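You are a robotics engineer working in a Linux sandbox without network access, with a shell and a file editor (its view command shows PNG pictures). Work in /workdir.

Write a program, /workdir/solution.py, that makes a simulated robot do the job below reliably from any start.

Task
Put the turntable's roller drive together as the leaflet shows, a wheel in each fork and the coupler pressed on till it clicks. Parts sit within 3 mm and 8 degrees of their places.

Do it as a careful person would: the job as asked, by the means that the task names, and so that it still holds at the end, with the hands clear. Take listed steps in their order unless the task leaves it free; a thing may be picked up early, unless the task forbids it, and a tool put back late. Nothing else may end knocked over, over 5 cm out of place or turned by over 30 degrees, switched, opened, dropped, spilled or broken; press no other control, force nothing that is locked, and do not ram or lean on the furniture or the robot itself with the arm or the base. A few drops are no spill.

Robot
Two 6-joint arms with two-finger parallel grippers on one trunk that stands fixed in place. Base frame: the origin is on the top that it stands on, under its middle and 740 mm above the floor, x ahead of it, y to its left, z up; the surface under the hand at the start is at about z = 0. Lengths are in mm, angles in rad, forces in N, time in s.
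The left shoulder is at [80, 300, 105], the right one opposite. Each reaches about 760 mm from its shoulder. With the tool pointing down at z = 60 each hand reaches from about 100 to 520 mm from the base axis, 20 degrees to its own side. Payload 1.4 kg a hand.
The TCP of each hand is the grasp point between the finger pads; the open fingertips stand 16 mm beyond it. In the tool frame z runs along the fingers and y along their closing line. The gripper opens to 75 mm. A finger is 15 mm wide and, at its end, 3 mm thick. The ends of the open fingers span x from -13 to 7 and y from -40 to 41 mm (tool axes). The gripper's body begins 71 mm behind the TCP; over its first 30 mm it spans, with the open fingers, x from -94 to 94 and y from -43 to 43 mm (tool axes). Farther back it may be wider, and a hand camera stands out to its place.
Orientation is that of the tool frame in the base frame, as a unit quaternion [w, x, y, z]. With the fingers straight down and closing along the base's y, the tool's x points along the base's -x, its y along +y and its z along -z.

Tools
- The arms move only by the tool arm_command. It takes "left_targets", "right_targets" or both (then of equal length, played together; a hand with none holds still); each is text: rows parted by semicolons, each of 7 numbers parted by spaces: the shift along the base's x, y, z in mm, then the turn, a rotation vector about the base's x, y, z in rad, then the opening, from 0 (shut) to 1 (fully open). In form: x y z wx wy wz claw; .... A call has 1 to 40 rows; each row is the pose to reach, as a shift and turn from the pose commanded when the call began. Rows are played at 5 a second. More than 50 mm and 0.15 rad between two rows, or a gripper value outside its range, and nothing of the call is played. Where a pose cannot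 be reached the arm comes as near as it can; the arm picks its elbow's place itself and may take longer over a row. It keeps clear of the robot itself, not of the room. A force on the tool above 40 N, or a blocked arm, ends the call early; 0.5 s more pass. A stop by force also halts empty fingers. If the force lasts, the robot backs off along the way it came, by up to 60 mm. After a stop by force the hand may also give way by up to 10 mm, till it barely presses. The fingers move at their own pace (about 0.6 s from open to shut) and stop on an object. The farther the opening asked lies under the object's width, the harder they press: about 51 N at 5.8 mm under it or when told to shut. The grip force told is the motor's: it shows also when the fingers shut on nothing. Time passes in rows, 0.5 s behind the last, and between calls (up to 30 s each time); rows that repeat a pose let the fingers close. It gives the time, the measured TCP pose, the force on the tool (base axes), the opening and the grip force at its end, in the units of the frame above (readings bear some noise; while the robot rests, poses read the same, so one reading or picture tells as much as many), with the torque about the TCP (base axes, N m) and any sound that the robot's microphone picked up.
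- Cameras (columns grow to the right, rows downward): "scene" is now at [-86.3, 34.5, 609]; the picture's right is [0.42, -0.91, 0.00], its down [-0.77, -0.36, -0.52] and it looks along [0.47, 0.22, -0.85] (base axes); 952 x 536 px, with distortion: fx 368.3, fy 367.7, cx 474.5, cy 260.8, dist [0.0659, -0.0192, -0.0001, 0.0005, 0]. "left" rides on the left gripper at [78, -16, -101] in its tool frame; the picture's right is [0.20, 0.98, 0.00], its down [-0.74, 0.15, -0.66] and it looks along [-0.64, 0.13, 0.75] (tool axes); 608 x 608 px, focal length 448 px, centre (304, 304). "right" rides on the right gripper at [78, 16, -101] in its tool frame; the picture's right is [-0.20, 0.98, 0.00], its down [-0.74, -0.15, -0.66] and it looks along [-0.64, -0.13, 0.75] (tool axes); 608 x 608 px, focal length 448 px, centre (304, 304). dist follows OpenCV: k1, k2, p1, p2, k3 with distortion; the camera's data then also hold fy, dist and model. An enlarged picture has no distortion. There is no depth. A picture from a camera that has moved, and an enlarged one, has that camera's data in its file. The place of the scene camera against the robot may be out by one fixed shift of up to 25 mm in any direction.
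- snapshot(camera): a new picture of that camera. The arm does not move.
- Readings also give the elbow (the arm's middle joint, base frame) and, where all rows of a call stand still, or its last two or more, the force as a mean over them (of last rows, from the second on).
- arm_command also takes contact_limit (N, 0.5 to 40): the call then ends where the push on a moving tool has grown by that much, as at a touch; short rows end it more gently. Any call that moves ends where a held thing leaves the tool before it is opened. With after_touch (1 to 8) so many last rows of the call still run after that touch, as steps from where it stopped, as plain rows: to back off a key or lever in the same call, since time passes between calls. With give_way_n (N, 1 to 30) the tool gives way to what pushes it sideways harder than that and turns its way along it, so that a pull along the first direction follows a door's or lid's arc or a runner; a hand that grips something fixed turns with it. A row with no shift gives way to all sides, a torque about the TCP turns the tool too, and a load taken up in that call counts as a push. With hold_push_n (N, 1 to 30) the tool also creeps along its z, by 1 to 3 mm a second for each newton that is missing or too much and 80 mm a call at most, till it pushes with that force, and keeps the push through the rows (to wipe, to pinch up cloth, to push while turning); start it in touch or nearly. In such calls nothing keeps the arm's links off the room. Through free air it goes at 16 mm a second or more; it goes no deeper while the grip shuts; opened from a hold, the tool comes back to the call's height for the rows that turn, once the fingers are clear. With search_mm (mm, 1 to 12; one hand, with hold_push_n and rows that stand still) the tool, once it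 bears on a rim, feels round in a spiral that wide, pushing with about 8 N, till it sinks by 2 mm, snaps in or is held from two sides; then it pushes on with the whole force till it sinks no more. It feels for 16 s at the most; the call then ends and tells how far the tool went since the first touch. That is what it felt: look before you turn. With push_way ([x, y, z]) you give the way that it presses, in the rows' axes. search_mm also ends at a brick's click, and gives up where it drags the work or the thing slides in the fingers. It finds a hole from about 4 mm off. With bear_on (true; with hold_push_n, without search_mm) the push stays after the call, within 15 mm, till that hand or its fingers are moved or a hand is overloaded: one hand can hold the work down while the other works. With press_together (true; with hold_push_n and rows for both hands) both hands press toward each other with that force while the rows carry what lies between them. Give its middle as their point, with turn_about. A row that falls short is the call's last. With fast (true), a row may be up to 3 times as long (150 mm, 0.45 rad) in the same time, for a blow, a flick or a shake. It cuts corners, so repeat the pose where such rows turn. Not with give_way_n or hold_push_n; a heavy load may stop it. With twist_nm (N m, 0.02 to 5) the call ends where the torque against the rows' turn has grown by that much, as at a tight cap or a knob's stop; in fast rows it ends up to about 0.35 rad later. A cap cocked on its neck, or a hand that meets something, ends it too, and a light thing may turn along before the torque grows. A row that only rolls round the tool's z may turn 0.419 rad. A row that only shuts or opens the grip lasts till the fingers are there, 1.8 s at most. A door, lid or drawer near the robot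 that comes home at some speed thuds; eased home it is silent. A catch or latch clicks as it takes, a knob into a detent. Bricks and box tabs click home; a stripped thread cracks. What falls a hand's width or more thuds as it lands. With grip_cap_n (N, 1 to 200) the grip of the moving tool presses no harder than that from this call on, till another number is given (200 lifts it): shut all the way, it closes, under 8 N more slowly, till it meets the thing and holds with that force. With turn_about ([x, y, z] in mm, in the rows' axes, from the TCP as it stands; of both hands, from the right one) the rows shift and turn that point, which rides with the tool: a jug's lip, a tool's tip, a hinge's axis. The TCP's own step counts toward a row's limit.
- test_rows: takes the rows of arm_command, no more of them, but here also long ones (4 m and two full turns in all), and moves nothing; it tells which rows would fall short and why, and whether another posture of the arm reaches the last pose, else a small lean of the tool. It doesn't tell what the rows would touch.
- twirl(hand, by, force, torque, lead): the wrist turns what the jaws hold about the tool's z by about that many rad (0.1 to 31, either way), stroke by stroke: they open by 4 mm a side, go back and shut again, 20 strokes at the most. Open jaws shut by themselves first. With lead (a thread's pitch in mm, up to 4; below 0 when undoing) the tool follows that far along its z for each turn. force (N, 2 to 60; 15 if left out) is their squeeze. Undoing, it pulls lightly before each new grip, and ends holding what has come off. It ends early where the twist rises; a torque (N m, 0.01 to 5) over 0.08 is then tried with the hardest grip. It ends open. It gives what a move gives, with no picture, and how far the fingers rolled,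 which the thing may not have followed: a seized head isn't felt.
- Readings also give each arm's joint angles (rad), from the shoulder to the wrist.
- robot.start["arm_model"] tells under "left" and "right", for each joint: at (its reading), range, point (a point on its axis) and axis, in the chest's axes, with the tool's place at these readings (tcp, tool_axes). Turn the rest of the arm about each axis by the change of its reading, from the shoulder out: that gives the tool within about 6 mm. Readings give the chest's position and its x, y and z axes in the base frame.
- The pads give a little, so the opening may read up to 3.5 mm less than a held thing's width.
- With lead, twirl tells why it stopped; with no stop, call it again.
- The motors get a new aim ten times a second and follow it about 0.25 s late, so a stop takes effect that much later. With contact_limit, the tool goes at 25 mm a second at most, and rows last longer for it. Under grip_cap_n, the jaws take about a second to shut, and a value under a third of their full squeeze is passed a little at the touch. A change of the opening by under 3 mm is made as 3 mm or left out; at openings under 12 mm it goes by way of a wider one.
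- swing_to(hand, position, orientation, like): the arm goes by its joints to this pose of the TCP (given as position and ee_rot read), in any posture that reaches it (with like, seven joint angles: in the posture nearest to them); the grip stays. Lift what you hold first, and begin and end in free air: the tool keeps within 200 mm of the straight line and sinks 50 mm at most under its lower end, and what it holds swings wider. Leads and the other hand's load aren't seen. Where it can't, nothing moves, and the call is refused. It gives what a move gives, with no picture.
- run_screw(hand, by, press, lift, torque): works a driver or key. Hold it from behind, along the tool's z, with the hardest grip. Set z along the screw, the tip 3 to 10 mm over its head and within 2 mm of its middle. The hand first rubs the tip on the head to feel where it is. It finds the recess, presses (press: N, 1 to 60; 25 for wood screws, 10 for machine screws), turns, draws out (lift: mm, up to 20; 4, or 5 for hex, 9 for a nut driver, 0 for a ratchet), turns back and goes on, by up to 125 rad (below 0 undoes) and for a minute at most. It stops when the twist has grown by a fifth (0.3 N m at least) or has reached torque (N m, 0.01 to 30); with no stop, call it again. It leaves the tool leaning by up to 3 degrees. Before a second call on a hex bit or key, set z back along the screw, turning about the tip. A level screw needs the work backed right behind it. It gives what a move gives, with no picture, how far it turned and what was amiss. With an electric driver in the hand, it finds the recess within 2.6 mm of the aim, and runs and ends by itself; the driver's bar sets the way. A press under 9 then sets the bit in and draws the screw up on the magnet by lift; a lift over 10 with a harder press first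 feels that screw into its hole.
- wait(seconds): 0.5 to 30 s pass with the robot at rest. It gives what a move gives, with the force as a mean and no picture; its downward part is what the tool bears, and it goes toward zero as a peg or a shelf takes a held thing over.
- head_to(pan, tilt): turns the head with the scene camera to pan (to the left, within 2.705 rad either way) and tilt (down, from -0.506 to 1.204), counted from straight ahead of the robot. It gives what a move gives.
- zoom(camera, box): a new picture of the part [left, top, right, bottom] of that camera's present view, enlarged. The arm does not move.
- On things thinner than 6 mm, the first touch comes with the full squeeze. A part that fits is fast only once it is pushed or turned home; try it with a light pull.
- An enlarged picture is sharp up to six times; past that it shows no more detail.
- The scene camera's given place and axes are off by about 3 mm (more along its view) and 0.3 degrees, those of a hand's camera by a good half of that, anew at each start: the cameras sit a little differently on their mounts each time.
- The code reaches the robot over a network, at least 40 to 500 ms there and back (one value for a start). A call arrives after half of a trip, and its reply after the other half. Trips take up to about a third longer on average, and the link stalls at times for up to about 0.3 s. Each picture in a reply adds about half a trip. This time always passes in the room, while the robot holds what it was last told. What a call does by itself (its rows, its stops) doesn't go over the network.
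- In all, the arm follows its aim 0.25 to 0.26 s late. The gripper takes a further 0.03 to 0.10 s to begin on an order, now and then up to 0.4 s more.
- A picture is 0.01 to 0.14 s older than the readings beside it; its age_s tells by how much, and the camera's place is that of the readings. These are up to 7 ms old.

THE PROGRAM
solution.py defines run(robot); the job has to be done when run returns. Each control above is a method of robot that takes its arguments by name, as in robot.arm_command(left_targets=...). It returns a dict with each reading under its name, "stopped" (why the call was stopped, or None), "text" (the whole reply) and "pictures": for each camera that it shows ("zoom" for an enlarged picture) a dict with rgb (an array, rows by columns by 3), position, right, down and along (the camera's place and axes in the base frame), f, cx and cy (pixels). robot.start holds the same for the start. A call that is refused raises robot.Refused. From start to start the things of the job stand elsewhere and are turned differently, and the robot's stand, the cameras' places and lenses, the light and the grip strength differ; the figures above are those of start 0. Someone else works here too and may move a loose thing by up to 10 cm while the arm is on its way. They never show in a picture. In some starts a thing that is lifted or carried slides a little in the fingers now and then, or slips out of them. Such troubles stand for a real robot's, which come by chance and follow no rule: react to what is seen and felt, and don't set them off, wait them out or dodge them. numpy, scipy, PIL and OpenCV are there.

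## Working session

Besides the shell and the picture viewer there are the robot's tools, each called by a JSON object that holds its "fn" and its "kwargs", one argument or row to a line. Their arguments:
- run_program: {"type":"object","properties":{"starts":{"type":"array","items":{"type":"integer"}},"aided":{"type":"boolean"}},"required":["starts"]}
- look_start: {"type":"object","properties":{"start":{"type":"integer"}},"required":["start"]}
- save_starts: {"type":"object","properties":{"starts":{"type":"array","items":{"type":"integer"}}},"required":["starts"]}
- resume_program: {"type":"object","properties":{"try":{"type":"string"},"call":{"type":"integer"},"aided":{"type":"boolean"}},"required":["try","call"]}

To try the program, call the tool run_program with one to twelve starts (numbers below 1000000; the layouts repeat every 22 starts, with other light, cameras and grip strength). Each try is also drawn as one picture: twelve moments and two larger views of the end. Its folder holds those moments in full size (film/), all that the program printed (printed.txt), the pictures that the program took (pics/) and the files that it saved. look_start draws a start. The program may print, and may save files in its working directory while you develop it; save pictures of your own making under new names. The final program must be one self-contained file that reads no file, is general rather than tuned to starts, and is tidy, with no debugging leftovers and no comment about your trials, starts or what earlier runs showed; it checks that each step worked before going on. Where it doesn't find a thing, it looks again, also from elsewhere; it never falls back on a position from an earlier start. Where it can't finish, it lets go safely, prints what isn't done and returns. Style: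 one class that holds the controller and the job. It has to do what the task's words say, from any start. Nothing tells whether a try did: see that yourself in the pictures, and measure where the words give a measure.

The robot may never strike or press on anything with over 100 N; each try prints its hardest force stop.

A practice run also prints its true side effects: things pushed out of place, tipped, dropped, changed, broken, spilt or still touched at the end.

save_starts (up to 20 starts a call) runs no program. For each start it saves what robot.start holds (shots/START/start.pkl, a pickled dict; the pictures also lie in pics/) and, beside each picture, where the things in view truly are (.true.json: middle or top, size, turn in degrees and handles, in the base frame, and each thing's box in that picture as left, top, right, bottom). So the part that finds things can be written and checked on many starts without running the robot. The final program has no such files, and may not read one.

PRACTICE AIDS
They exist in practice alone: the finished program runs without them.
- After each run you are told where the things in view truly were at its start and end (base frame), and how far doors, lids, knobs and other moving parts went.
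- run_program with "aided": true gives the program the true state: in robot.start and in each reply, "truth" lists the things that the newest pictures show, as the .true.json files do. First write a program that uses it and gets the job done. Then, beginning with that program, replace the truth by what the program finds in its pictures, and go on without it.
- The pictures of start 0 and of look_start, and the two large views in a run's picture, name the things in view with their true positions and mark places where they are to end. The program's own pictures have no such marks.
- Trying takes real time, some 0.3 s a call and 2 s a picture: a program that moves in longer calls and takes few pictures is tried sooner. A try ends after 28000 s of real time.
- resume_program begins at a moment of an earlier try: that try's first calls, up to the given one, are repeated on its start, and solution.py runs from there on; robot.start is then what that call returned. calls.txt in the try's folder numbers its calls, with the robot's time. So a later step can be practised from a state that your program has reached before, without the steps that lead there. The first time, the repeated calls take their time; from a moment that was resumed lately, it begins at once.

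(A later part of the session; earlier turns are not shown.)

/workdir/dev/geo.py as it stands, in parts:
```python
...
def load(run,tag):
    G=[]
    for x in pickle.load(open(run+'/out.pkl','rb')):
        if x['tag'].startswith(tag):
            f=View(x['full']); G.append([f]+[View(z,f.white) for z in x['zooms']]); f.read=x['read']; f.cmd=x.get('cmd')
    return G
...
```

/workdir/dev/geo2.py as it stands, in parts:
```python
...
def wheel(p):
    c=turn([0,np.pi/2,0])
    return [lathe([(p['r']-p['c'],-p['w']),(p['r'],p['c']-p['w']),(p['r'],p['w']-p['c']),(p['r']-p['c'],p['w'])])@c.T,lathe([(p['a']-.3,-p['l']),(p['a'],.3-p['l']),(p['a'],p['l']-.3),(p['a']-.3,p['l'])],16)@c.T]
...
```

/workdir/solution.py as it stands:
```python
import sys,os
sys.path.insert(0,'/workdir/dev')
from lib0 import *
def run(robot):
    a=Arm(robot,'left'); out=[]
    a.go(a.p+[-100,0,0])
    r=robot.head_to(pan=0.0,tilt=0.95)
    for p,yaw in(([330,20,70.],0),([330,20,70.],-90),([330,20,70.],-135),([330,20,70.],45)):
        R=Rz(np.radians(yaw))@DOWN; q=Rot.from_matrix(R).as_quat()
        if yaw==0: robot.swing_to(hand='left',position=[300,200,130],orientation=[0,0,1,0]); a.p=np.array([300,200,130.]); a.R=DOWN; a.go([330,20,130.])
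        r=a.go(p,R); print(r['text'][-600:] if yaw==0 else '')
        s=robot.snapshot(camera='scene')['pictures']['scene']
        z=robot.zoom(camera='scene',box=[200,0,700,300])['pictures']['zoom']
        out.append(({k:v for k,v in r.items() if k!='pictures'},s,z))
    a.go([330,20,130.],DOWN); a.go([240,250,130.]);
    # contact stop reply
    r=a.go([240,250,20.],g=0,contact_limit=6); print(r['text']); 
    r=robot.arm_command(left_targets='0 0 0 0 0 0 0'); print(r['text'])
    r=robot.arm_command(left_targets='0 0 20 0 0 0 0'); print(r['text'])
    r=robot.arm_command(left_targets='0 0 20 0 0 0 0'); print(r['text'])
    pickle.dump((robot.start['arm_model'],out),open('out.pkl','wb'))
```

View /workdir/dev/a.png

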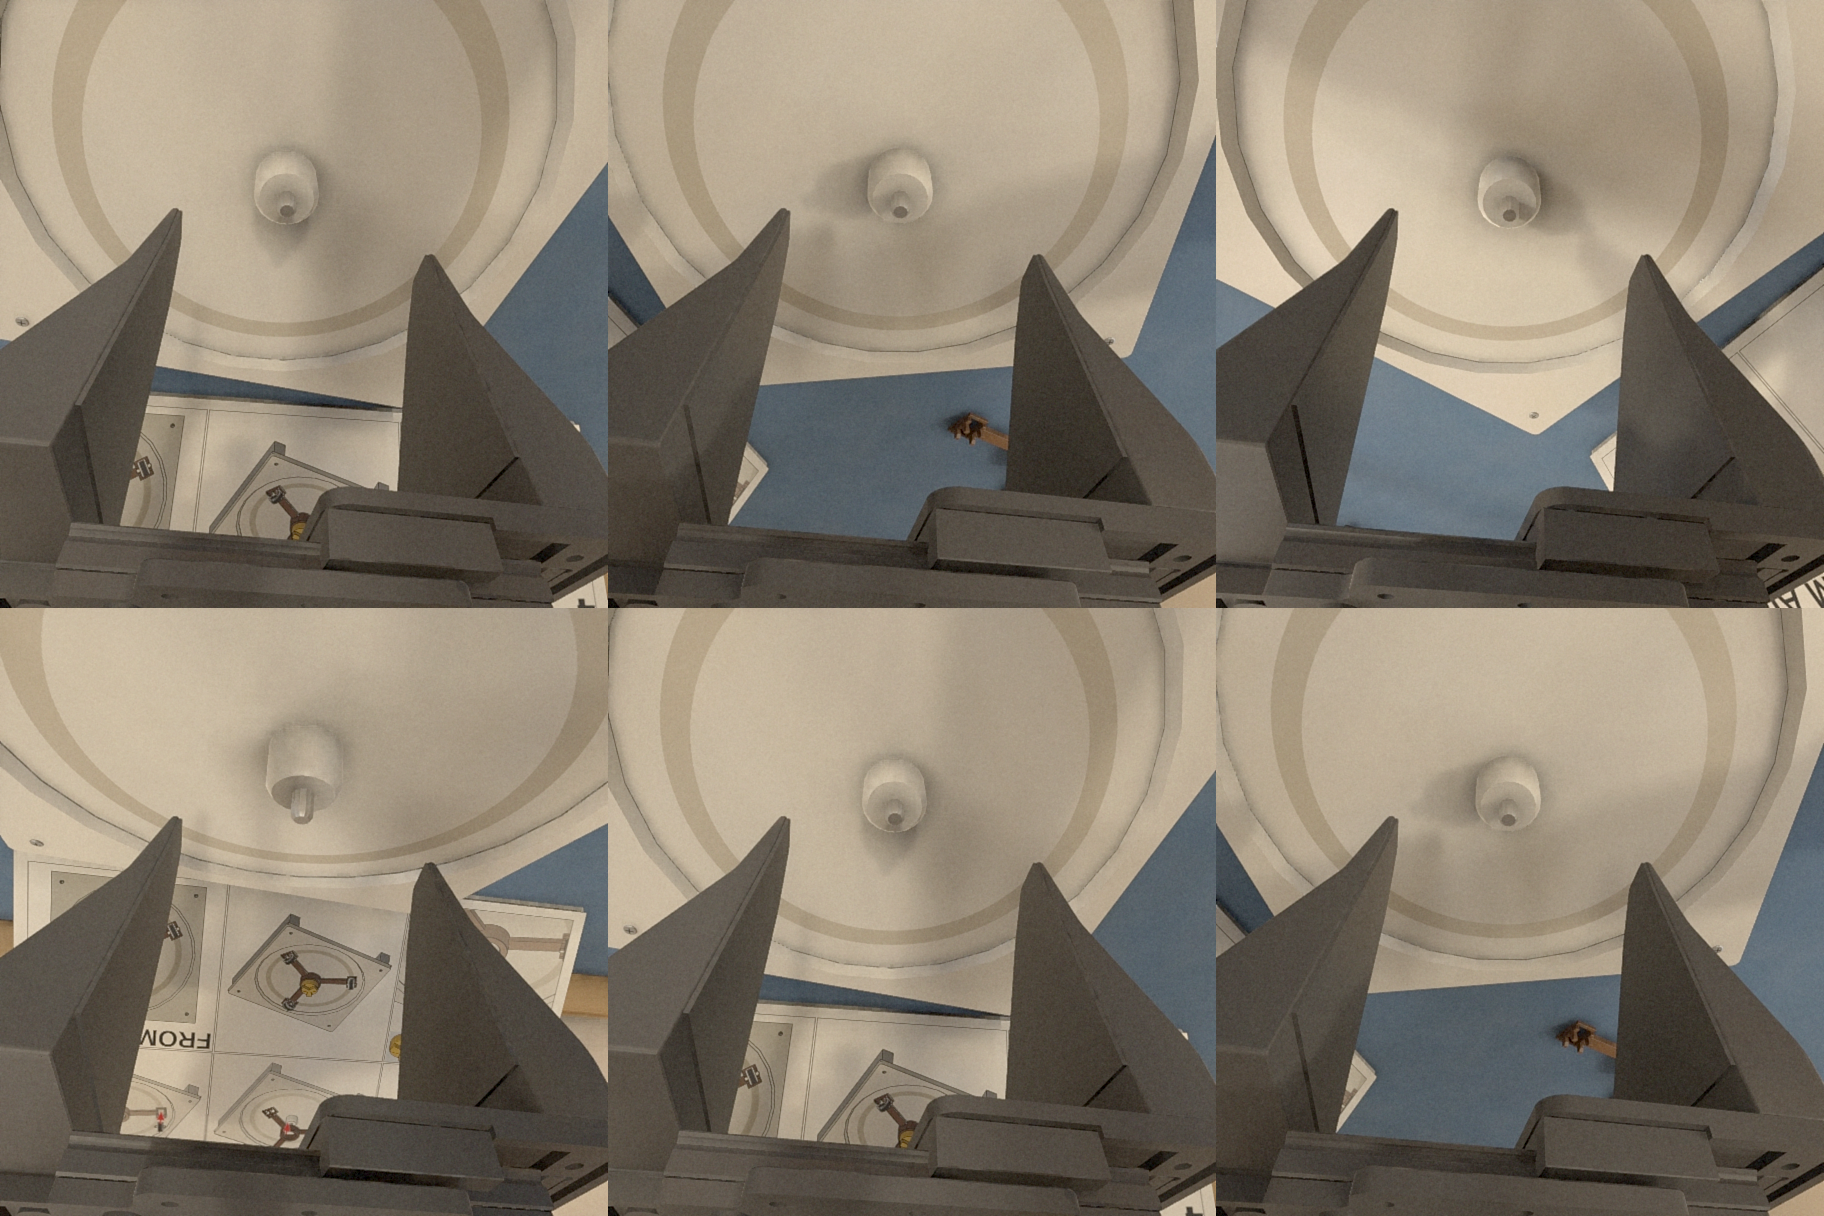

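```bash
mkdir -p /workdir/src; cd /workdir/src; cat > a_geometry.py <<'E'
"""Puts the turntable's roller drive together: guide over the boss, a wheel in each fork, coupler on the shaft.

The scene camera finds the parts. Every grasp and every insertion is then steered by the hand's own camera,
which measures the held part and its place from the same spot, by fitting their outlines to its pictures.
Lengths are in mm, forces in N; a pose is a 4x4 matrix, in the base frame unless its name says otherwise.
"""
from itertools import product
from types import SimpleNamespace as Record

import cv2
import numpy as np
from numpy.linalg import inv, norm
from scipy.spatial.transform import Rotation


# ---------------------------------------------------------------- poses

def frame(rotation, at=(0, 0, 0)):
    """The pose, or stack of poses, with this rotation matrix and origin."""
    rotation, at = np.asarray(rotation, float), np.asarray(at, float)
    pose = np.zeros(np.broadcast_shapes(rotation.shape[:-2], at.shape[:-1]) + (4, 4))
    pose[..., :3, :3], pose[..., :3, 3], pose[..., 3, 3] = rotation, at, 1
    return pose


def shift(x=0, y=0, z=0):
    return frame(np.eye(3), np.stack(np.broadcast_arrays(x, y, z), -1))


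def turn(axis, degrees):
    """A turn, or a stack of turns, about "x", "y" or "z"."""
    vector = np.multiply.outer(np.radians(degrees), np.eye(3)["xyz".index(axis)])
    return frame(Rotation.from_rotvec(vector).as_matrix())


def carry(pose, points):
    return points @ np.swapaxes(pose[..., :3, :3], -1, -2) + pose[..., None, :3, 3]


def difference(goal, pose):
    """The shift and the rotation vector that take `pose` to `goal`."""
    rotation = goal[..., :3, :3] @ np.swapaxes(pose[..., :3, :3], -1, -2)
    return np.concatenate([goal[..., :3, 3] - pose[..., :3, 3], Rotation.from_matrix(rotation).as_rotvec()], -1)


def moved(pose, step):
    """The pose after a shift and a turn about its own origin."""
    return frame(Rotation.from_rotvec(step[3:]).as_matrix() @ pose[:3, :3], pose[:3, 3] + step[:3])


def pairs(first, second):
    """Every pose of the first stack followed by every pose of the second."""
    return (np.reshape(first, (-1, 1, 4, 4)) @ second).reshape(-1, 4, 4)


def angle(cosine):
    return np.degrees(np.arccos(np.clip(cosine, -1, 1)))


def heading(pose):
    return np.degrees(np.arctan2(pose[1, 0], pose[0, 0]))


# ---------------------------------------------------------------- shapes, each a list of convex solids

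def block(xs, ys, zs):
    return np.array(list(product(xs, ys, zs)), float)


def lathe(*profile, sides=40):
    """The solid that the (radius, height) points sweep round z."""
    around = np.arange(sides) * 2 * np.pi / sides
    return np.vstack([np.c_[r * np.cos(around), r * np.sin(around), np.full(sides, z)] for r, z in profile])


def placed(poses, solids):
    return [carry(pose, solid) for pose in np.reshape(poses, (-1, 4, 4)) for solid in solids]


def guide_arm():
    solids = [block((18, 72), (-5.8, 5.8), (1.8, 6.7))]
    solids += [block((70.8, 89.4), (side * 10.7, side * 13.3), (1.8, 4.7)) for side in (1, -1)]
    for bar in ((70.8, 73.9), (86.3, 89.4)):
        solids.append(block(bar, (-10.4, 10.4), (1.8, 8)))
        prong = np.vstack([block(bar, (2.7, 6.9), (7, 12.2)), block(bar, (4.1, 6.9), (14.7,))])
        solids += [prong, prong * (1, -1, 1)]
    return solids


def fingers(opening):
    """Both fingers, in the tool's frame."""
    sections = [np.array([[back, inner, z], [front, inner, z], [ridge, outer, z], [.6 * back + .1 * ridge, outer, z]])
                for z, back, front, ridge, inner, outer in
                ((16, -5.8, 6.3, 4.75, 0, 2.5), (15, -7.4, 7, 5.45, 0, 3), (-10.8, -29.3, 8.5, 5.9, .6, 7.25),
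                 (-45, -60, 11, 8.4, 3.1, 19.1), (-70, -65, 13, 5.1, 3.1, 30.4))]
    return [(np.vstack(sections[a:b]) + (0, opening / 2, 0)) * (1, side, 1)
            for side in (1, -1) for a, b in ((0, 3), (2, 4), (3, 5))]


THIRDS = turn("z", [0, 120, 240])
DOWN = turn("y", 180)
FLOOR = 35                          # the plinth's top over the table
PINCH = shift(0.5, 0, 11.5)         # where a held part's origin lies, in the tool's frame
LOBE = np.vstack([block((0,), (-2.5, 2.5), (10, 17.8)), block((15,), (-4.8, 4.8), (10, 17.8))])
STUB = lathe((2.25, 5.3), (2.25, 10.25), (1.95, 10.55), sides=16)

# A kind of thing: `skin` lists its solids by tone, `blob` gives the radii of its core and of the ring of
# background round it, and `rests` the ways in which it can lie. A part's origin is where the fingers pinch it.
GUIDE = Record(
    name="roller guide", width=39.9, axis="z", tone="brown", blob=(19, 34), likeness=THIRDS,
    skin=[("brown", placed(shift(z=-13), [lathe((19.95, 0), (19.95, 15.3), (19.45, 15.8))]
                           + placed(THIRDS, guide_arm())))],
    rests=turn("z", np.arange(0, 120, 5)))
WHEEL = Record(
    name="wheel", width=22, axis="x", tone="black", blob=(7, 22), likeness=turn("z", [0, 180]),
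    skin=[("black", placed(turn("y", 90), [lathe((10, -5.32), (11, -4.32), (11, 4.32), (10, 5.32))])),
          ("cream", placed(turn("y", 90), [STUB])), ("cream", placed(turn("y", -90), [STUB]))],
    rests=np.vstack([turn("z", np.arange(0, 180, 20)), turn("z", np.arange(0, 360, 30)) @ turn("y", 56)]))
COUPLER = Record(
    name="coupler", width=34, axis="z", tone="yellow", blob=(13, 30), likeness=THIRDS,
    skin=[("yellow", placed(shift(z=-7), [lathe((16.7, 0), (17, .3), (17, 10.7), (16.7, 11))]
                            + placed(THIRDS, [LOBE])))],
    rests=np.vstack([pairs(turn("y", [0, 180]), turn("z", np.arange(0, 120, 20))),
                     pairs(turn("z", np.arange(0, 360, 30)) @ turn("y", 90), turn("z", [0, 60]))]))
PLINTH = Record(
    name="plinth", tone="white", blob=(100, 175),
    skin=[("inside", [lathe((75, 0), sides=120)]), ("track", [lathe((85, -.01), sides=120)]),
          ("white", [block(np.linspace(-115, 115, 12), np.linspace(-115, 115, 12), (-3, 0))])],
    rests=turn("z", np.arange(0, 90, 6)))
LEAFLET = Record(
    name="leaflet",
    skin=[("white", [np.vstack([block((x,), np.linspace(-210, 210, 9), (z,))
                                for x, z in zip(np.linspace(0, 152, 6), np.linspace(0, 263, 6))]),
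                     block((0, 192), np.linspace(-210, 210, 9), (0,))])])


def solids_of(kind):
    return [solid for _, solids in kind.skin for solid in solids]


def underside(kind, pose):
    """The height of the thing's lowest point."""
    return carry(pose, np.vstack(solids_of(kind)))[..., 2].min(-1)


def squared(wheel, up):
    """The same wheel, spun about its axle till its z points as nearly along `up` as it can."""
    axle = wheel[:3, 0]
    across = np.cross(up, axle) / norm(np.cross(up, axle))
    return frame(np.c_[axle, across, np.cross(axle, across)], wheel[:3, 3])

E
cat > b_vision.py <<'E'

# ---------------------------------------------------------------- pictures

def colours(rgb):
    """Warmth, greenness and lightness, as logarithms, so that a shadow changes only the last."""
    red, green, blue = np.moveaxis(np.log(rgb + 4.0), -1, 0)
    return red - blue, green - (red + blue) / 2, (red + green + blue) / 3


def make_view(picture, camera, white):
    """A picture ready for measuring. Each tone is an image that rises by 1 or more on what has that colour."""
    rgb, middle = picture["rgb"], np.array([picture["cx"], picture["cy"]]) - 0.5
    hidden = np.zeros(rgb.shape[:2], np.uint8)
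    if "dist" in picture:
        lens, ideal = (np.array([[picture["f"], 0, middle[0]], [0, picture[fy], middle[1]], [0, 0, 1]])
                       for fy in ("fy", "f"))
        rgb, lit = (cv2.undistort(image, lens, np.array(picture["dist"]), None, ideal) for image in (rgb, hidden + 255))
        hidden[lit < 255] = 1
    rgb = cv2.GaussianBlur(rgb.astype(np.float32), (0, 0), 0.8)
    warm, green, light = colours(rgb)
    warm, green = cv2.GaussianBlur(warm, (0, 0), 0.7) - float(white[0]), green - float(white[1])
    track = (warm - 0.6 * light) / 0.2
    tones = {"brown": np.clip(warm / 0.5, -0.2, 1.4), "yellow": np.clip((warm + 2 * green - 0.5) / 0.6, -0.3, 1.3),
             "black": -light / 0.6 - np.abs(warm + 0.05) / 0.35, "cream": light / 0.6,
             "white": light / 1.5 - np.abs(warm) / 0.5, "track": track, "inside": -track, "blue": -warm / 0.57}
    return Record(camera=camera, focal=picture["f"], middle=middle, rgb=rgb, tones=tones, hidden=hidden)


def in_camera(view, points):
    return (points - view.camera[:3, 3]) @ view.camera[:3, :3]


def project(view, points):
    local = in_camera(view, points)
    return local[..., :2] / np.maximum(local[..., 2:], 1) * view.focal + view.middle


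def magnification(view, pose):
    """Pixels to the mm at that place."""
    return view.focal / max(in_camera(view, pose[:3, 3])[2], 60)


def sample(image, pixels, outside=None):
    """The image at these pixels; beyond its border, `outside` or else the nearest value."""
    if not pixels.size:
        return np.zeros(pixels.shape[:-1] + image.shape[2:], image.dtype)
    border = dict(borderMode=cv2.BORDER_REPLICATE) if outside is None else dict(borderValue=outside)
    grid = np.clip(pixels, -3e4, 3e4).astype(np.float32).reshape(len(pixels), -1, 2)
    return cv2.remap(image, grid, None, cv2.INTER_LINEAR, **border).reshape(pixels.shape[:-1] + image.shape[2:])


def hulls(view, solids, pose):
    """For each solid, the corners of its outline, as points of the solid and as pixels."""
    for solid in solids:
        solid = solid[in_camera(view, carry(pose, solid))[:, 2] > 25]
        if len(solid) > 2:
            pixels = project(view, carry(pose, solid))
            order = cv2.convexHull(pixels.astype(np.float32), returnPoints=False)[:, 0]
            yield solid[order], pixels[order]


def shadow(view, solids, pose, margin=0):
    """The pixels that the solids cover, widened by a margin in mm."""
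    mask, width = np.zeros_like(view.hidden), int(2 * margin * magnification(view, pose))
    for _, pixels in hulls(view, solids, pose):
        corners = np.round(pixels * 16).astype(np.int32)
        cv2.fillConvexPoly(mask, corners, 1, shift=4)
        if width:
            cv2.polylines(mask, [corners], True, 1, width, shift=4)
    return mask


def without(view, solids, pose, margin=1):
    """The view with these solids marked as hiding what is behind them."""
    return Record(**{**vars(view), "hidden": view.hidden | shadow(view, solids, pose, margin)})


def outline(view, kind, pose, spacing=4):
    """For each tone of the thing: points on the visible outline, and the outward normals in the picture."""
    hidden, found = view.hidden, []
    for tone, solids in sorted(kind.skin, key=lambda part: norm(in_camera(view, carry(pose, part[1][0]).mean(0)))):
        points, normals = [np.zeros((0, 3))], [np.zeros((0, 2))]
        for corners, pixels in hulls(view, solids, pose):
            sides, ahead = np.roll(pixels, -1, 0) - pixels, np.roll(corners, -1, 0) - corners
            lengths = norm(sides, axis=1) + 1e-9
            along = np.arange(spacing / 2, lengths.sum(), spacing)
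            side = np.searchsorted(np.cumsum(lengths), along)
            points.append(corners[side] + ahead[side] * (1 - (np.cumsum(lengths)[side] - along) / lengths[side])[:, None])
            normals.append(sides[side, ::-1] * (1, -1) / lengths[side, None])
        points, normals = np.vstack(points), np.vstack(normals)
        pixels, own = project(view, carry(pose, points)), shadow(view, solids, pose)
        shown = sample(hidden, pixels, outside=1) == 0
        points, normals, pixels = points[shown], normals[shown], pixels[shown]
        free = (sample(own | view.hidden, pixels[:, None] + normals[:, None] * [[2], [4]], outside=1) == 0).all(1)
        found.append((tone, points[free], normals[free]))
        if kind is not PLINTH:
            hidden = hidden | own
    return found


def strength(tone, rise):
    """How well a rise of the tone suits an edge. The track is faint, so that a steep rise is something else."""
    return np.minimum(rise, 2.6 - rise if tone in ("track", "inside") else 1.3).clip(-1, 1.3)


def edges(view, tone, pixels, normals, reach):
    """How far along each normal the thing's edge lies, to a fraction of a pixel, and whether there is one."""
    steps = np.arange(-reach - 3, reach + 4.0)
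    total = np.cumsum(sample(view.tones[tone], pixels[:, None] + steps[:, None] * normals[:, None]), 1)
    total = np.c_[np.zeros(len(total)), total]
    rise = (total[:, 3:-4] - total[:, :-7] - total[:, 7:] + total[:, 4:-3]) / 3
    peak = rise >= cv2.dilate(rise, np.ones((1, 7)))
    score = np.where(peak, strength(tone, rise), -1)
    best = np.argmax(score * np.exp(-0.5 * (steps[3:-3] / reach) ** 2), 1)
    offset, across = steps[3:-3][best], np.arange(-3, 3.1, 0.5)
    for _ in range(2):
        profile = sample(view.rgb, pixels[:, None] + (offset[:, None] + across)[..., None] * normals[:, None])
        profile = profile - profile[:, -2:].mean(1, keepdims=True)
        jump = profile[:, :2].mean(1, keepdims=True)
        share = (profile * jump).sum(2) / ((jump ** 2).sum(2) + 1e-6)
        offset = offset + np.clip((share.clip(0, 1).mean(1) - 0.5) * 6.5, -1.5, 1.5)
    return offset, score[np.arange(len(best)), best] > 0.4


def fit(views, kind, pose, slack, tilt, reach=3.0):
    """Moves the pose till the thing's outline lies on the edges in the views.

    `slack` (mm) and `tilt` (degrees) tell how far the pose may be off, along and about its own axes.
    Returns the pose and the share of the outline that the pictures bear out."""
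    axes = np.kron(np.eye(2), pose[:3, :3])
    spread = np.r_[np.broadcast_to(slack, 3), np.radians(np.broadcast_to(tilt, 3))]
    prior, guess = axes @ np.diag(spread ** -2.0) @ axes.T, pose
    for span in (reach, reach, reach / 2, reach / 3, min(reach / 4, 0.7), 0.5):
        marks, count = [], 0
        for view in views:
            pixel_span = max(2, int(span * magnification(view, pose)))
            for tone, points, normals in outline(view, kind, pose):
                if len(points):
                    pixels = project(view, carry(pose, points))
                    offset, good = edges(view, tone, pixels, normals, pixel_span)
                    marks.append((view, points[good], (pixels + offset[:, None] * normals)[good], normals[good],
                                  max(0.7, pixel_span / 4)))
                    count += len(points)
        if sum(len(mark[1]) for mark in marks) < 10:
            return guess, 0.0
        for _ in range(4):
            rows, misses, weights = [], [], []
            for view, points, targets, normals, tolerance in marks:
                points = carry(pose, points)
                local = in_camera(view, points)
                slope = np.c_[normals, -(normals * local[:, :2]).sum(1) / local[:, 2]] * view.focal / local[:, 2:]
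                slope = slope @ view.camera[:3, :3].T
                rows.append(np.c_[slope, np.cross(points - pose[:3, 3], slope)])
                misses.append(((targets - project(view, points)) * normals).sum(1))
                weights.append(1 / (1 + (misses[-1] / tolerance) ** 2))
            rows, misses, weights = np.vstack(rows), np.concatenate(misses), np.concatenate(weights)
            weighted = rows.T * weights * min(8, 200 / len(rows))
            pose = moved(pose, np.linalg.solve(weighted @ rows + prior,
                                               weighted @ misses + prior @ difference(guess, pose)))
    return pose, (weights > 0.4).sum() / count


def match(view, kind, poses, span, step):
    """Slides each pose over the level round it; returns them at their best places, the best first."""
    slide = np.arange(-span, span + step / 2, step)
    slides = block(slide, slide, (0,))
    results = []
    for pose in poses:
        total, scale = np.zeros(len(slides)), magnification(view, pose)
        parts = outline(view, kind, pose, max(2, step * scale))
        for tone, points, normals in parts:
            pixels = project(view, carry(pose, points) + slides[:, None])
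            inner, outer = (sample(view.tones[tone], pixels + side * max(1.2, 0.8 * step * scale) * normals)
                            for side in (-1, 1))
            total += (strength(tone, inner - outer) * (sample(view.hidden, pixels, outside=1) == 0)).sum(1)
        count = sum(len(points) for _, points, _ in parts)
        results.append((total.max() / (count + 5), shift(*slides[total.argmax()]) @ pose))
    return [pose for _, pose in sorted(results, key=lambda result: -result[0])]


def resting(kind, x, y, level):
    """The poses in which the thing can lie at that place."""
    return shift(x, y, level - (0 if kind is PLINTH else underside(kind, kind.rests))) @ kind.rests


def blobs(view, kind, height, cell=3):
    """Places at that height where a patch of the thing's tone and size stands out, the clearest first."""
    grid = np.stack(np.broadcast_arrays(*np.ix_(np.arange(-200, 800, cell), np.arange(-850, 850, cell)), height), -1)
    pixels = project(view, grid)
    shown = np.float32(sample(view.hidden, pixels, outside=1) == 0)
    tone = sample(view.tones[kind.tone], pixels) * shown
    core, ring = kind.blob
    reach = np.arange(-(ring // cell) - 2, ring // cell + 3) * cell
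    radius = np.hypot(*np.ix_(reach, reach))
    means = []
    for kernel in (radius <= core, np.abs(radius - ring) <= 1.5 * cell):
        kernel = np.float32(kernel / kernel.sum())
        cover = cv2.filter2D(shown, -1, kernel)
        means.append(np.where(cover > 0.4, cv2.filter2D(tone, -1, kernel) / np.maximum(cover, 0.4), np.nan))
    score = np.nan_to_num(means[0] - means[1])
    peaks = (score > 0.45) & (score >= cv2.dilate(score, np.ones((2 * core // cell + 1,) * 2)))
    return grid[peaks][np.argsort(-score[peaks])]

E
cat > /workdir/dev/mk.sh <<'E'
#!/bin/bash
# builds dev/job.py from the parts; with "dev" adds the logging hooks to solution.py
cd /workdir; cat src/[a-f]_*.py > dev/job.py
if [ "$1" = dev ]; then cat dev/job.py dev/hooks.py > solution.py; elif [ "$1" = final ]; then cp dev/job.py solution.py; fi
E
chmod +x /workdir/dev/mk.sh; /workdir/dev/mk.sh
cat > /workdir/dev/t_scene.py <<'E'
import sys,pickle,json,time; sys.path.insert(0,'/workdir/dev')
from job import *
np.set_printoptions(precision=1,suppress=True,linewidth=200)
def cam(p): return frame(np.array([p['right'],p['down'],p['along']]).T,p['position'])
def draw(im,view,kind,pose,col=(0,255,0),k=1):
    for tone,pts,_ in outline(view,kind,pose,2):
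        for u in project(view,carry(pose,pts)): cv2.circle(im,tuple(np.int32(((u+.5)*k-.5)*16)),8,col,-1,cv2.LINE_AA,4)
ims=[]
for s in range(24):
    d=pickle.load(open(f'shots/{s}/start.pkl','rb')); p=d['pictures']['scene']; th=json.load(open(f'shots/{s}/pics/000_scene.true.json'))['things']
    t0=time.time()
    w,g,l=colours(cv2.blur(p['rgb'],(5,5))); m=w<np.percentile(w,20); white=np.median(w[m])+.58,np.median(g[m])
    v=make_view(p,cam(p),white)
    b=blobs(v,PLINTH,FLOOR); res=[]
    for x in b[:3]:
        T=match(v,PLINTH,resting(PLINTH,x[0],x[1],FLOOR),30,5)[0]
        res.append(fit([v],PLINTH,T,30,(.3,.3,10),8))
    T,sup=max(res,key=lambda r:r[1])
    tr=[t for t in th if 'plinth' in t['name']][0]
    off=np.r_[tr['centre'][:2],35]-T[:3,3]; v.camera=shift(*off)@v.camera; T=shift(*off)@T
    print(s,'plinth',len(b),[round(r[1],2) for r in res],off,round((heading(T)-tr['yaw']+45)%90-45,1),'t',round(time.time()-t0,1),end=' ')
    v2=without(v,solids_of(PLINTH),T,5)
    c=[]
    for dy in(-120,0,120):
        c+=match(v2,LEAFLET,shift(T[0,3]+190,T[1,3]+dy+40,0)@turn('z',np.arange(-24,61,6)),66,6)[:2]
    res=[fit([v2],LEAFLET,x,(10,30,.5),(.3,.3,5),8) for x in c]
    L,sup=max(res,key=lambda r:r[1])
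    tr=[t for t in th if 'leaflet' in t['name']]
    if tr: tr=tr[0]; print('leaflet',[round(r[1],2) for r in res],(L@shift(96))[:2,3]-tr['centre'][:2],round(heading(L)-tr['yaw']-90,1),'t',round(time.time()-t0,1))
    else: print()
    im=np.ascontiguousarray(v.rgb[...,::-1]).astype('uint8'); draw(im,v,PLINTH,T); draw(im,v,LEAFLET,L,(0,0,255))
    v3=without(v,solids_of(LEAFLET),L,8)
    for kind,z,col in((GUIDE,10,(0,255,255)),(WHEEL,11,(255,0,255)),(COUPLER,9,(255,255,0))):
        b=blobs(v3,kind,z); tr=np.array([t['centre'] for t in th if t['name'].endswith(kind.name)]).reshape(-1,3)
        rank=[int(np.argmin(norm(b[:,:2]-t[:2],axis=1))) if len(b) and norm(b[:,:2]-t[:2],axis=1).min()<25 else None for t in tr]
        print('    ',kind.name,len(b),rank,end='')
        for u in project(v,b): cv2.circle(im,tuple(np.int32(u)),7,col,1)
    print('  t',round(time.time()-t0,1)); ims.append(cv2.resize(im,None,fx=.67,fy=.67,interpolation=cv2.INTER_AREA))
for k in range(2): cv2.imwrite(f'dev/s{k}.png',np.vstack([np.hstack(ims[k*12+r*3:k*12+r*3+3]) for r in range(4)]))
E
cd /workdir; export OMP_NUM_THREADS=1; python3 dev/t_scene.py
```

```text
0 plinth 8 [np.float64(0.75), np.float64(0.15), np.float64(0.2)] [ -2.9 -12.9 -12.9] 0.4 t 0.3 leaflet [np.float64(0.15), np.float64(0.24), np.float64(0.56), np.float64(0.55), np.float64(0.55), np.float64(0.56)] [ 4.2 -1.1] -0.5 t 0.6
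     roller guide 14 [5]     wheel 163 [0, 4, 5]     coupler 6 [0]  t 0.7
1 plinth 7 [np.float64(0.85), np.float64(0.1), np.float64(0.26)] [ 14.2   8.2 -17.4] 0.3 t 0.3 
     roller guide 8 [1]     wheel 96 [0, 2]     coupler 3 [0]  t 0.7
2 plinth 8 [np.float64(0.88), np.float64(0.21), np.float64(0.06)] [ -2.5   8.  -15. ] -0.3 t 0.3 leaflet [np.float64(0.36), np.float64(0.36), np.float64(0.75), np.float64(0.74), np.float64(0.73), np.float64(0.75)] [ 2.3 -1. ] -1.1 t 0.7
     roller guide 15 [9]     wheel 134 [1, 4, 0]     coupler 5 [None]  t 0.8
3 plinth 8 [np.float64(0.76), np.float64(0.1), np.float64(0.39)] [ -2.7  -5.  -15.4] 0.2 t 0.3 leaflet [np.float64(0.38), np.float64(0.33), np.float64(0.78), np.float64(0.78), np.float64(0.45), np.float64(0.4)] [2.9 1.1] 0.6 t 0.6
     roller guide 20 [1]     wheel 165 [6, 0, 1]     coupler 12 [0]  t 0.7
4 plinth 8 [np.float64(0.87), np.float64(0.15), np.float64(0.09)] [  3.8  -6.8 -13.4] 0.1 t 0.2 leaflet [np.float64(0.64), np.float64(0.64), np.float64(0.42), np.float64(0.44), np.float64(0.34), np.float64(0.29)] [2.8 0.9] 0.7 t 0.6
     roller guide 14 [1]     wheel 166 [2, 5, 7]     coupler 5 [0]  t 0.7
5 plinth 8 [np.float64(0.8), np.float64(0.16), np.float64(0.24)] [  9.1   2.2 -12.3] 0.6 t 0.3 leaflet [np.float64(0.76), np.float64(0.76), np.float64(0.49), np.float64(0.38), np.float64(0.36), np.float64(0.37)] [2.  0.5] -0.1 t 0.5
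     roller guide 20 [1]     wheel 159 [0, 8, 1]     coupler 10 [0]  t 0.6
6 plinth 10 [np.float64(0.79), np.float64(0.15), np.float64(0.14)] [ -1.8  10.2 -11.5] 0.3 t 0.2 leaflet [np.float64(0.25), np.float64(0.17), np.float64(0.97), np.float64(0.98), np.float64(0.41), np.float64(0.42)] [ 1.9 -0.4] 0.4 t 0.5
     roller guide 18 [1]     wheel 210 [7, 1]     coupler 10 [0]  t 0.6
7 plinth 6 [np.float64(0.86), np.float64(0.23), np.float64(0.27)] [  7.8  -3.  -19.4] -0.4 t 0.3 leaflet [np.float64(0.58), np.float64(0.58), np.float64(0.58), np.float64(0.36), np.float64(0.26), np.float64(0.22)] [4.1 0.6] 0.7 t 0.6
     roller guide 7 [None]     wheel 111 [4, 2, 0]     coupler 1 [0]  t 0.7
8 plinth 7 [np.float64(0.79), np.float64(0.25), np.float64(0.35)] [ -2.9  -8.  -21.6] 0.8 t 0.2 leaflet [np.float64(0.39), np.float64(0.08), np.float64(0.78), np.float64(0.77), np.float64(0.46), np.float64(0.34)] [3.2 3.3] 0.7 t 0.5
     roller guide 12 [1]     wheel 112 [7, 1, 3]     coupler 1 [0]  t 0.6
9 plinth 4 [np.float64(0.82), np.float64(0.1), np.float64(0.24)] [ 10.  -10.1 -15.9] -0.0 t 0.2 leaflet [np.float64(0.27), np.float64(0.26), np.float64(0.89), np.float64(0.89), np.float64(0.35), np.float64(0.35)] [2.2 0.8] 0.3 t 0.5
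     roller guide 7 [3]     wheel 107 [7, 3, 1]     coupler 3 [0]  t 0.6
10 plinth 7 [np.float64(0.79), np.float64(0.19), np.float64(0.04)] [ -9.   -1.6 -12.1] 0.3 t 0.2 leaflet [np.float64(0.38), np.float64(0.06), np.float64(0.85), np.float64(0.84), np.float64(0.5), np.float64(0.85)] [ 2.3 -1.8] -0.3 t 0.6
     roller guide 18 [3]     wheel 178 [3, 4, 0]     coupler 8 [0]  t 0.7
11 plinth 7 [np.float64(0.79), np.float64(0.04), np.float64(0.07)] [-8.  -1.4 -4. ] -0.0 t 0.2 leaflet [np.float64(0.14), np.float64(0.14), np.float64(0.1), np.float64(0.13), np.float64(0.51), np.float64(0.52)] [3.5 0.3] 0.1 t 0.5
     roller guide 15 [11]     wheel 116 [1, 0, 3]     coupler 8 [0]  t 0.6
12 plinth 7 [np.float64(0.74), np.float64(0.13), np.float64(0.14)] [ 1.9  5.8 -4.6] -0.4 t 0.2 leaflet [np.float64(0.12), np.float64(0.12), np.float64(0.57), np.float64(0.56), np.float64(0.55), np.float64(0.57)] [ 2.8 -0.5] -0.1 t 0.5
     roller guide 16 [1]     wheel 127 [2, 1, 3]     coupler 4 [0]  t 0.6
13 plinth 4 [np.float64(0.13), np.float64(0.15), np.float64(0.3)] [-260.9   66.9   -3.9] 4.2 t 0.3 leaflet [np.float64(0.24), np.float64(0.12), np.float64(0.35), np.float64(0.17), np.float64(0.35), np.float64(0.16)] [ 3.8 74. ] 2.1 t 0.6
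     roller guide 11 [None]     wheel 126 [None, None, None]     coupler 4 [None]  t 0.7
14 plinth 8 [np.float64(0.85), np.float64(0.12), np.float64(0.07)] [  0.2   9.8 -12.4] -0.3 t 0.3 leaflet [np.float64(0.19), np.float64(0.05), np.float64(0.41), np.float64(0.41), np.float64(0.13), np.float64(0.17)] [3.4 0.4] 0.6 t 0.6
     roller guide 16 [10]     wheel 178 [2, 9, 3]     coupler 6 [0]  t 0.7
15 plinth 4 [np.float64(0.56), np.float64(0.3), np.float64(0.06)] [-3.2  8.4 -7.1] 0.5 t 0.2 leaflet [np.float64(0.21), np.float64(0.2), np.float64(0.44), np.float64(0.45), np.float64(0.44), np.float64(0.44)] [3.5 0.8] 0.6 t 0.6
     roller guide 8 [1]     wheel 83 [0, 3, 1]     coupler 1 [0]  t 0.7
16 plinth 4 [np.float64(0.75), np.float64(0.29), np.float64(0.15)] [-7.1  4.  -6.8] 0.4 t 0.2 leaflet [np.float64(0.39), np.float64(0.41), np.float64(0.66), np.float64(0.63), np.float64(0.39), np.float64(0.37)] [5.4 0.7] 0.6 t 0.5
     roller guide 7 [3]     wheel 100 [1, 2, 0]     coupler 1 [0]  t 0.6
17 plinth 9 [np.float64(0.87), np.float64(0.29), np.float64(0.48)] [ 6.8  2.1 -9.1] -0.0 t 0.2 leaflet [np.float64(0.82), np.float64(0.83), np.float64(0.82), np.float64(0.81), np.float64(0.15), np.float64(0.24)] [1.6 0.5] 0.4 t 0.5
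     roller guide 27 [1]     wheel 175 [5, 1, 2]     coupler 9 [0]  t 0.5
18 plinth 6 [np.float64(0.07), np.float64(0.7), np.float64(0.27)] [-8.2  4.9 -6.7] 0.1 t 0.2 leaflet [np.float64(0.35), np.float64(0.17), np.float64(0.63), np.float64(0.62), np.float64(0.34), np.float64(0.34)] [1.3 0.8] 0.2 t 0.5
     roller guide 14 [5]     wheel 128 [0, 1, 7]     coupler 6 [0]  t 0.6
19 plinth 6 [np.float64(0.78), np.float64(0.41), np.float64(0.1)] [  6.2  -6.6 -15.2] -0.0 t 0.2 leaflet [np.float64(0.49), np.float64(0.36), np.float64(0.9), np.float64(0.91), np.float64(0.51), np.float64(0.42)] [2.4 0.6] -0.0 t 0.5
     roller guide 11 [7]     wheel 110 [3, 1, 2]     coupler 1 [0]  t 0.6
20 plinth 5 [np.float64(0.65), np.float64(0.16), np.float64(0.14)] [-7.2  0.1 -6.3] 0.9 t 0.2 leaflet [np.float64(0.38), np.float64(0.36), np.float64(0.67), np.float64(0.66), np.float64(0.38), np.float64(0.37)] [3.1 0.5] 0.5 t 0.5
     roller guide 7 [4]     wheel 100 [0, 4, 2]     coupler 1 [0]  t 0.6
21 plinth 4 [np.float64(0.63), np.float64(0.29), np.float64(0.24)] [ 8.5 -6.7 -7.6] 0.3 t 0.2 leaflet [np.float64(0.28), np.float64(0.27), np.float64(0.52), np.float64(0.51), np.float64(0.25), np.float64(0.21)] [1.7 1.4] 0.6 t 0.6
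     roller guide 7 [1]     wheel 95 [0, 1, 4]     coupler 3 [0]  t 0.7
22 plinth 6 [np.float64(0.74), np.float64(0.04), np.float64(0.25)] [-0.4 -8.1 -5.1] 0.5 t 0.2 leaflet [np.float64(0.34), np.float64(0.32), np.float64(0.77), np.float64(0.76), np.float64(0.76), np.float64(0.78)] [ 3.2 -0.4] -0.3 t 0.5
     roller guide 8 [1]     wheel 115 [1, 2, 3]     coupler 2 [0]  t 0.6
23 plinth 8 [np.float64(0.75), np.float64(0.07), np.float64(0.07)] [ -2.6  -2.2 -12.6] 0.4 t 0.2 
     roller guide 18 [1]     wheel 167 [0, 4]     coupler 8 [0]  t 0.6
```

```bash
cd /workdir; export OMP_NUM_THREADS=1; cat > /tmp/t.py <<'E'
import sys,pickle,json,time; sys.path.insert(0,'/workdir/dev')
from job import *
from scipy.optimize import least_squares
np.set_printoptions(precision=1,suppress=True,linewidth=200)
for s in range(12):
    d=pickle.load(open(f'shots/{s}/start.pkl','rb')); p=d['pictures']['scene']; th=json.load(open(f'shots/{s}/pics/000_scene.true.json'))['things']
    K=np.array([[p['f'],0,p['cx']],[0,p['fy'],p['cy']],[0,0,1]]); N=K.copy(); N[1,1]=p['f']
    v=make_view(p,frame(np.array([p['right'],p['down'],p['along']]).T,p['position']),(0,0)); C=v.camera
    ob=[(np.array(x['centre']),cv2.undistortPoints(np.array([[[(x['box'][0]+x['box'][2])/2,(x['box'][1]+x['box'][3])/2]]]),K,np.array(p['dist']),None,N)[0,0]-.5) for x in th if x['name'] in('turntable wheel','drive coupler','wheel rest','roller guide')]
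    def f(x):
        v.camera=shift(*x)@C; return np.ravel([project(v,X)-uv for X,uv in ob])
    r=least_squares(f,np.zeros(3),loss='soft_l1'); print(s,r.x,np.abs(r.fun).mean().round(2))
E
python3 /tmp/t.py
```

```text
0 [  1.  -13.5 -15.7] 1.41
1 [-3.4  9.1  9.8] 1.38
2 [  6.2  -9.2 -31.7] 1.54
3 [  1.9  -6.6 -22.5] 0.67
4 [  7.2  -7.7 -19.6] 1.72
5 [ 10.6   1.1 -13.2] 1.89
6 [  2.1   8.  -13.9] 0.81
7 [  5.3  -3.9 -15.1] 1.96
8 [ -6.   -6.8 -17.1] 0.99
9 [ 12.5 -10.3 -24. ] 1.95
10 [-17.9   5.5  -1.3] 1.14
11 [ -2.2  -1.1 -12. ] 1.38
```

View /workdir/dev/s1.png

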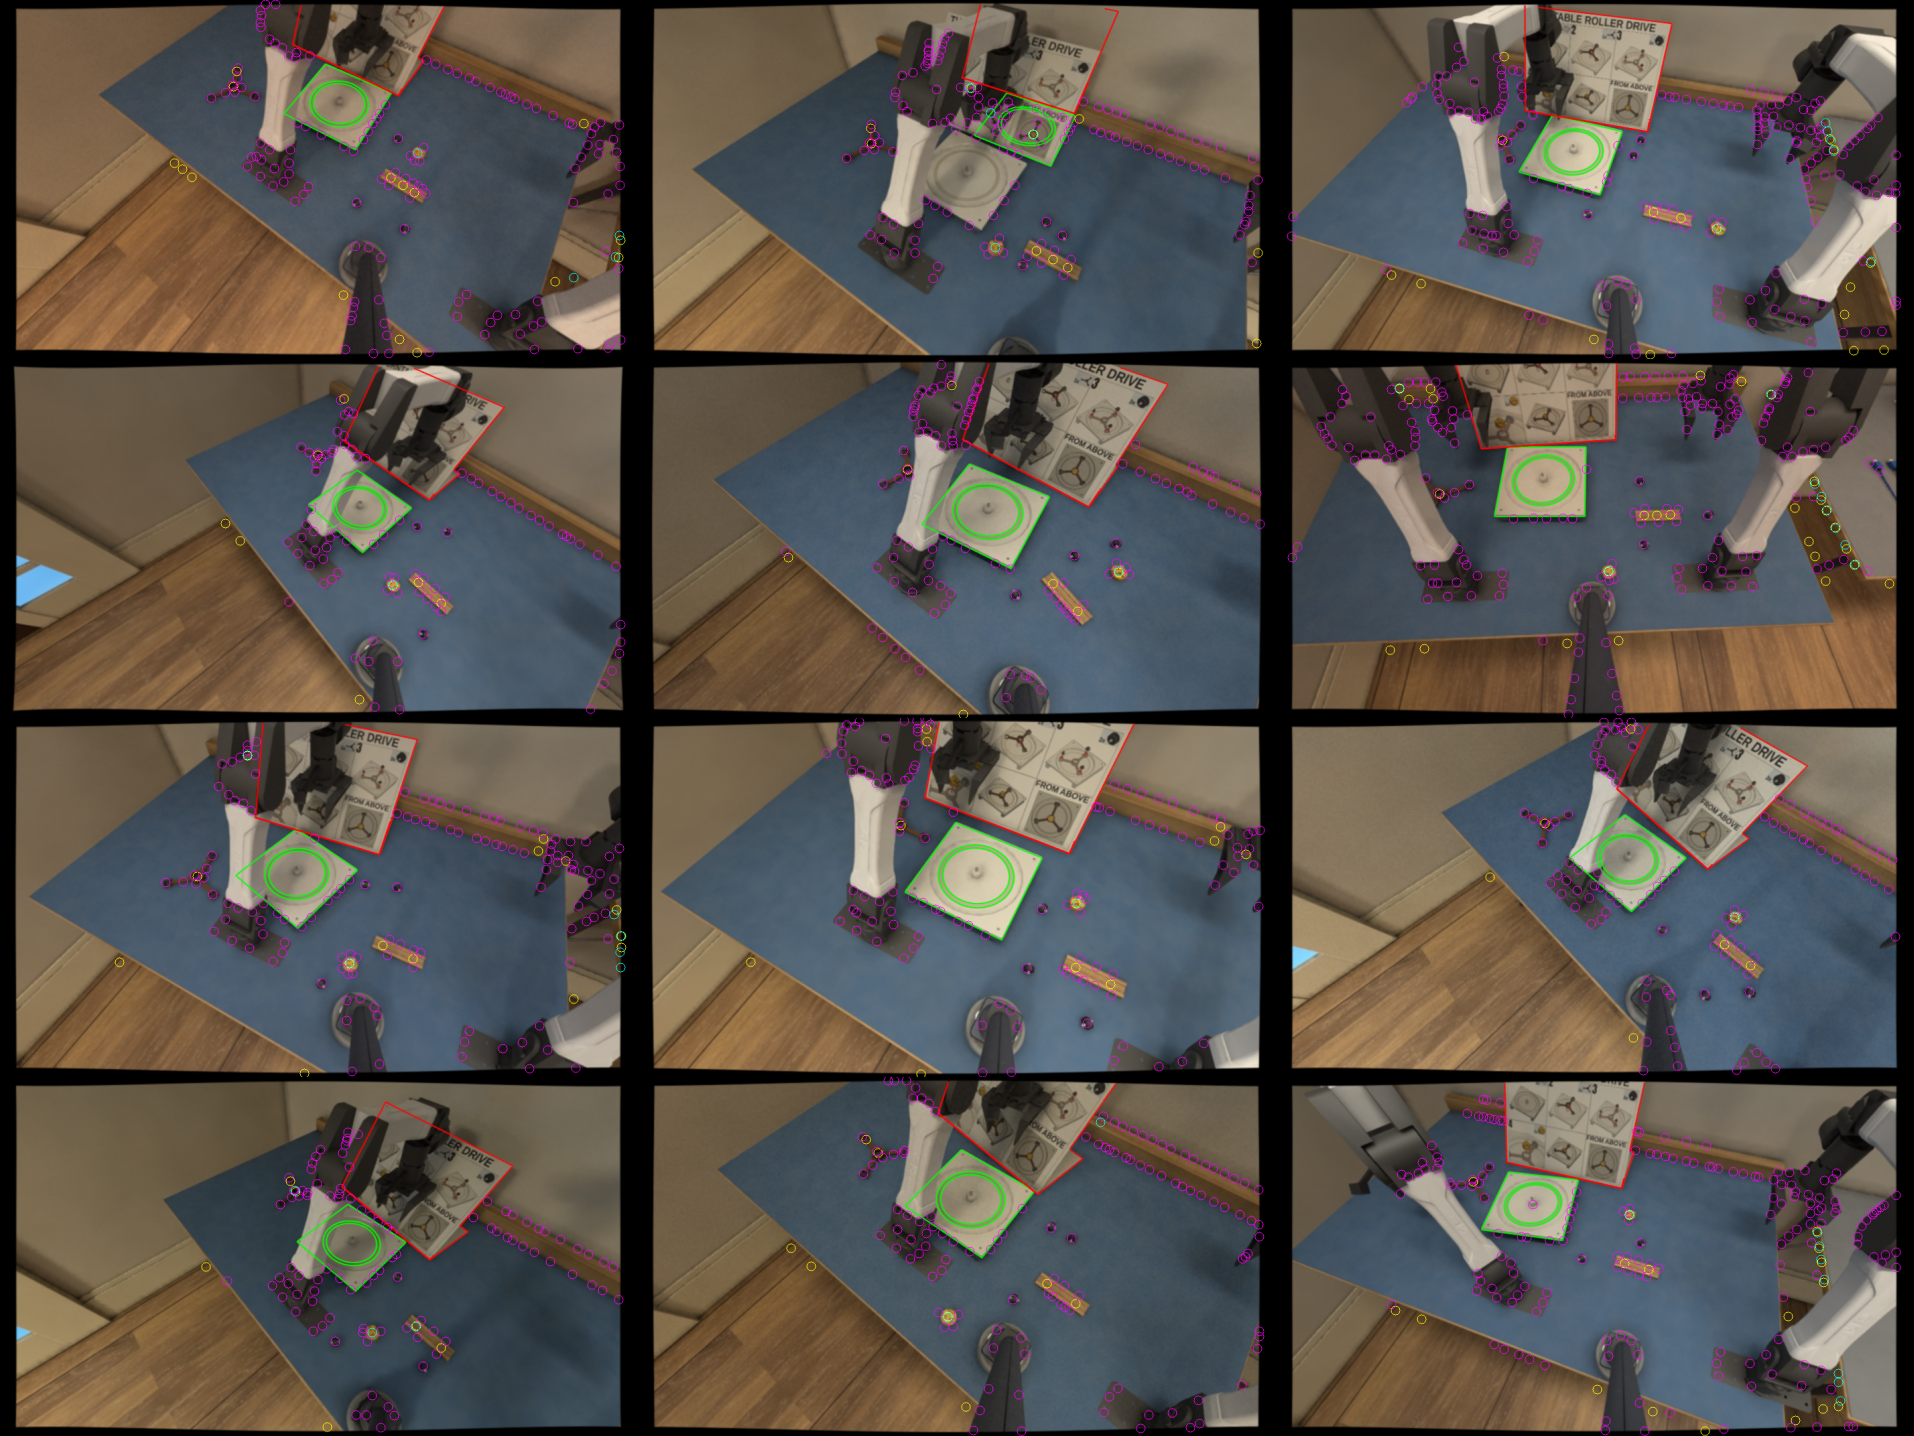

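View /workdir/runs/009_start3/film.png

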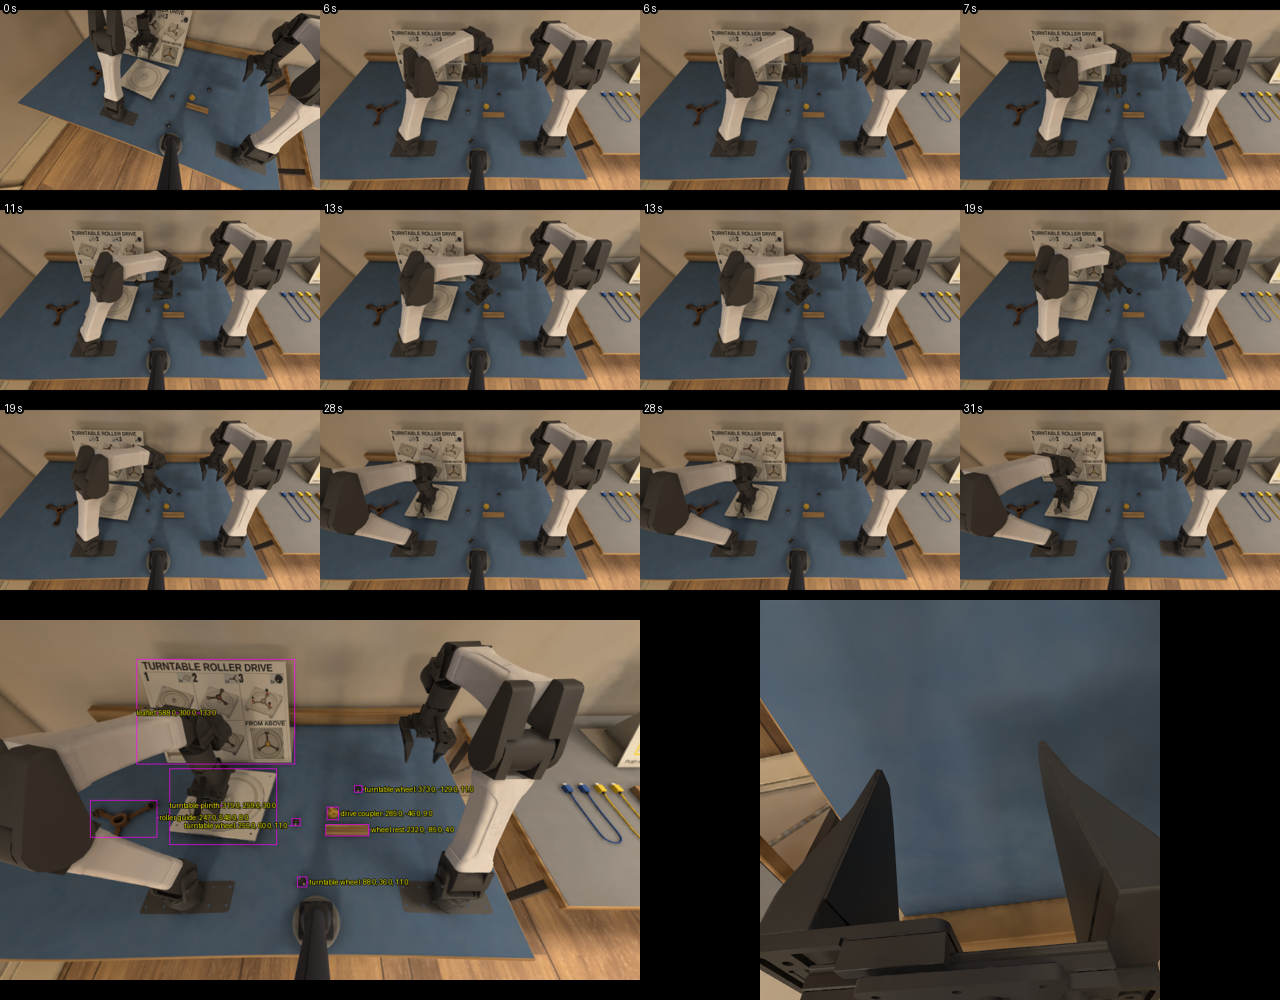

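```bash
cd /workdir; ls runs/009_start3/film runs/009_start3
```

```text
runs/009_start3:
calls.txt
film
film.png
out.pkl
pics
printed.txt
solution.py

runs/009_start3/film:
00_0s.png
01_6s.png
02_6s.png
03_7s.png
04_11s.png
05_13s.png
06_13s.png
07_19s.png
08_19s.png
09_28s.png
10_28s.png
11_31s.png
```

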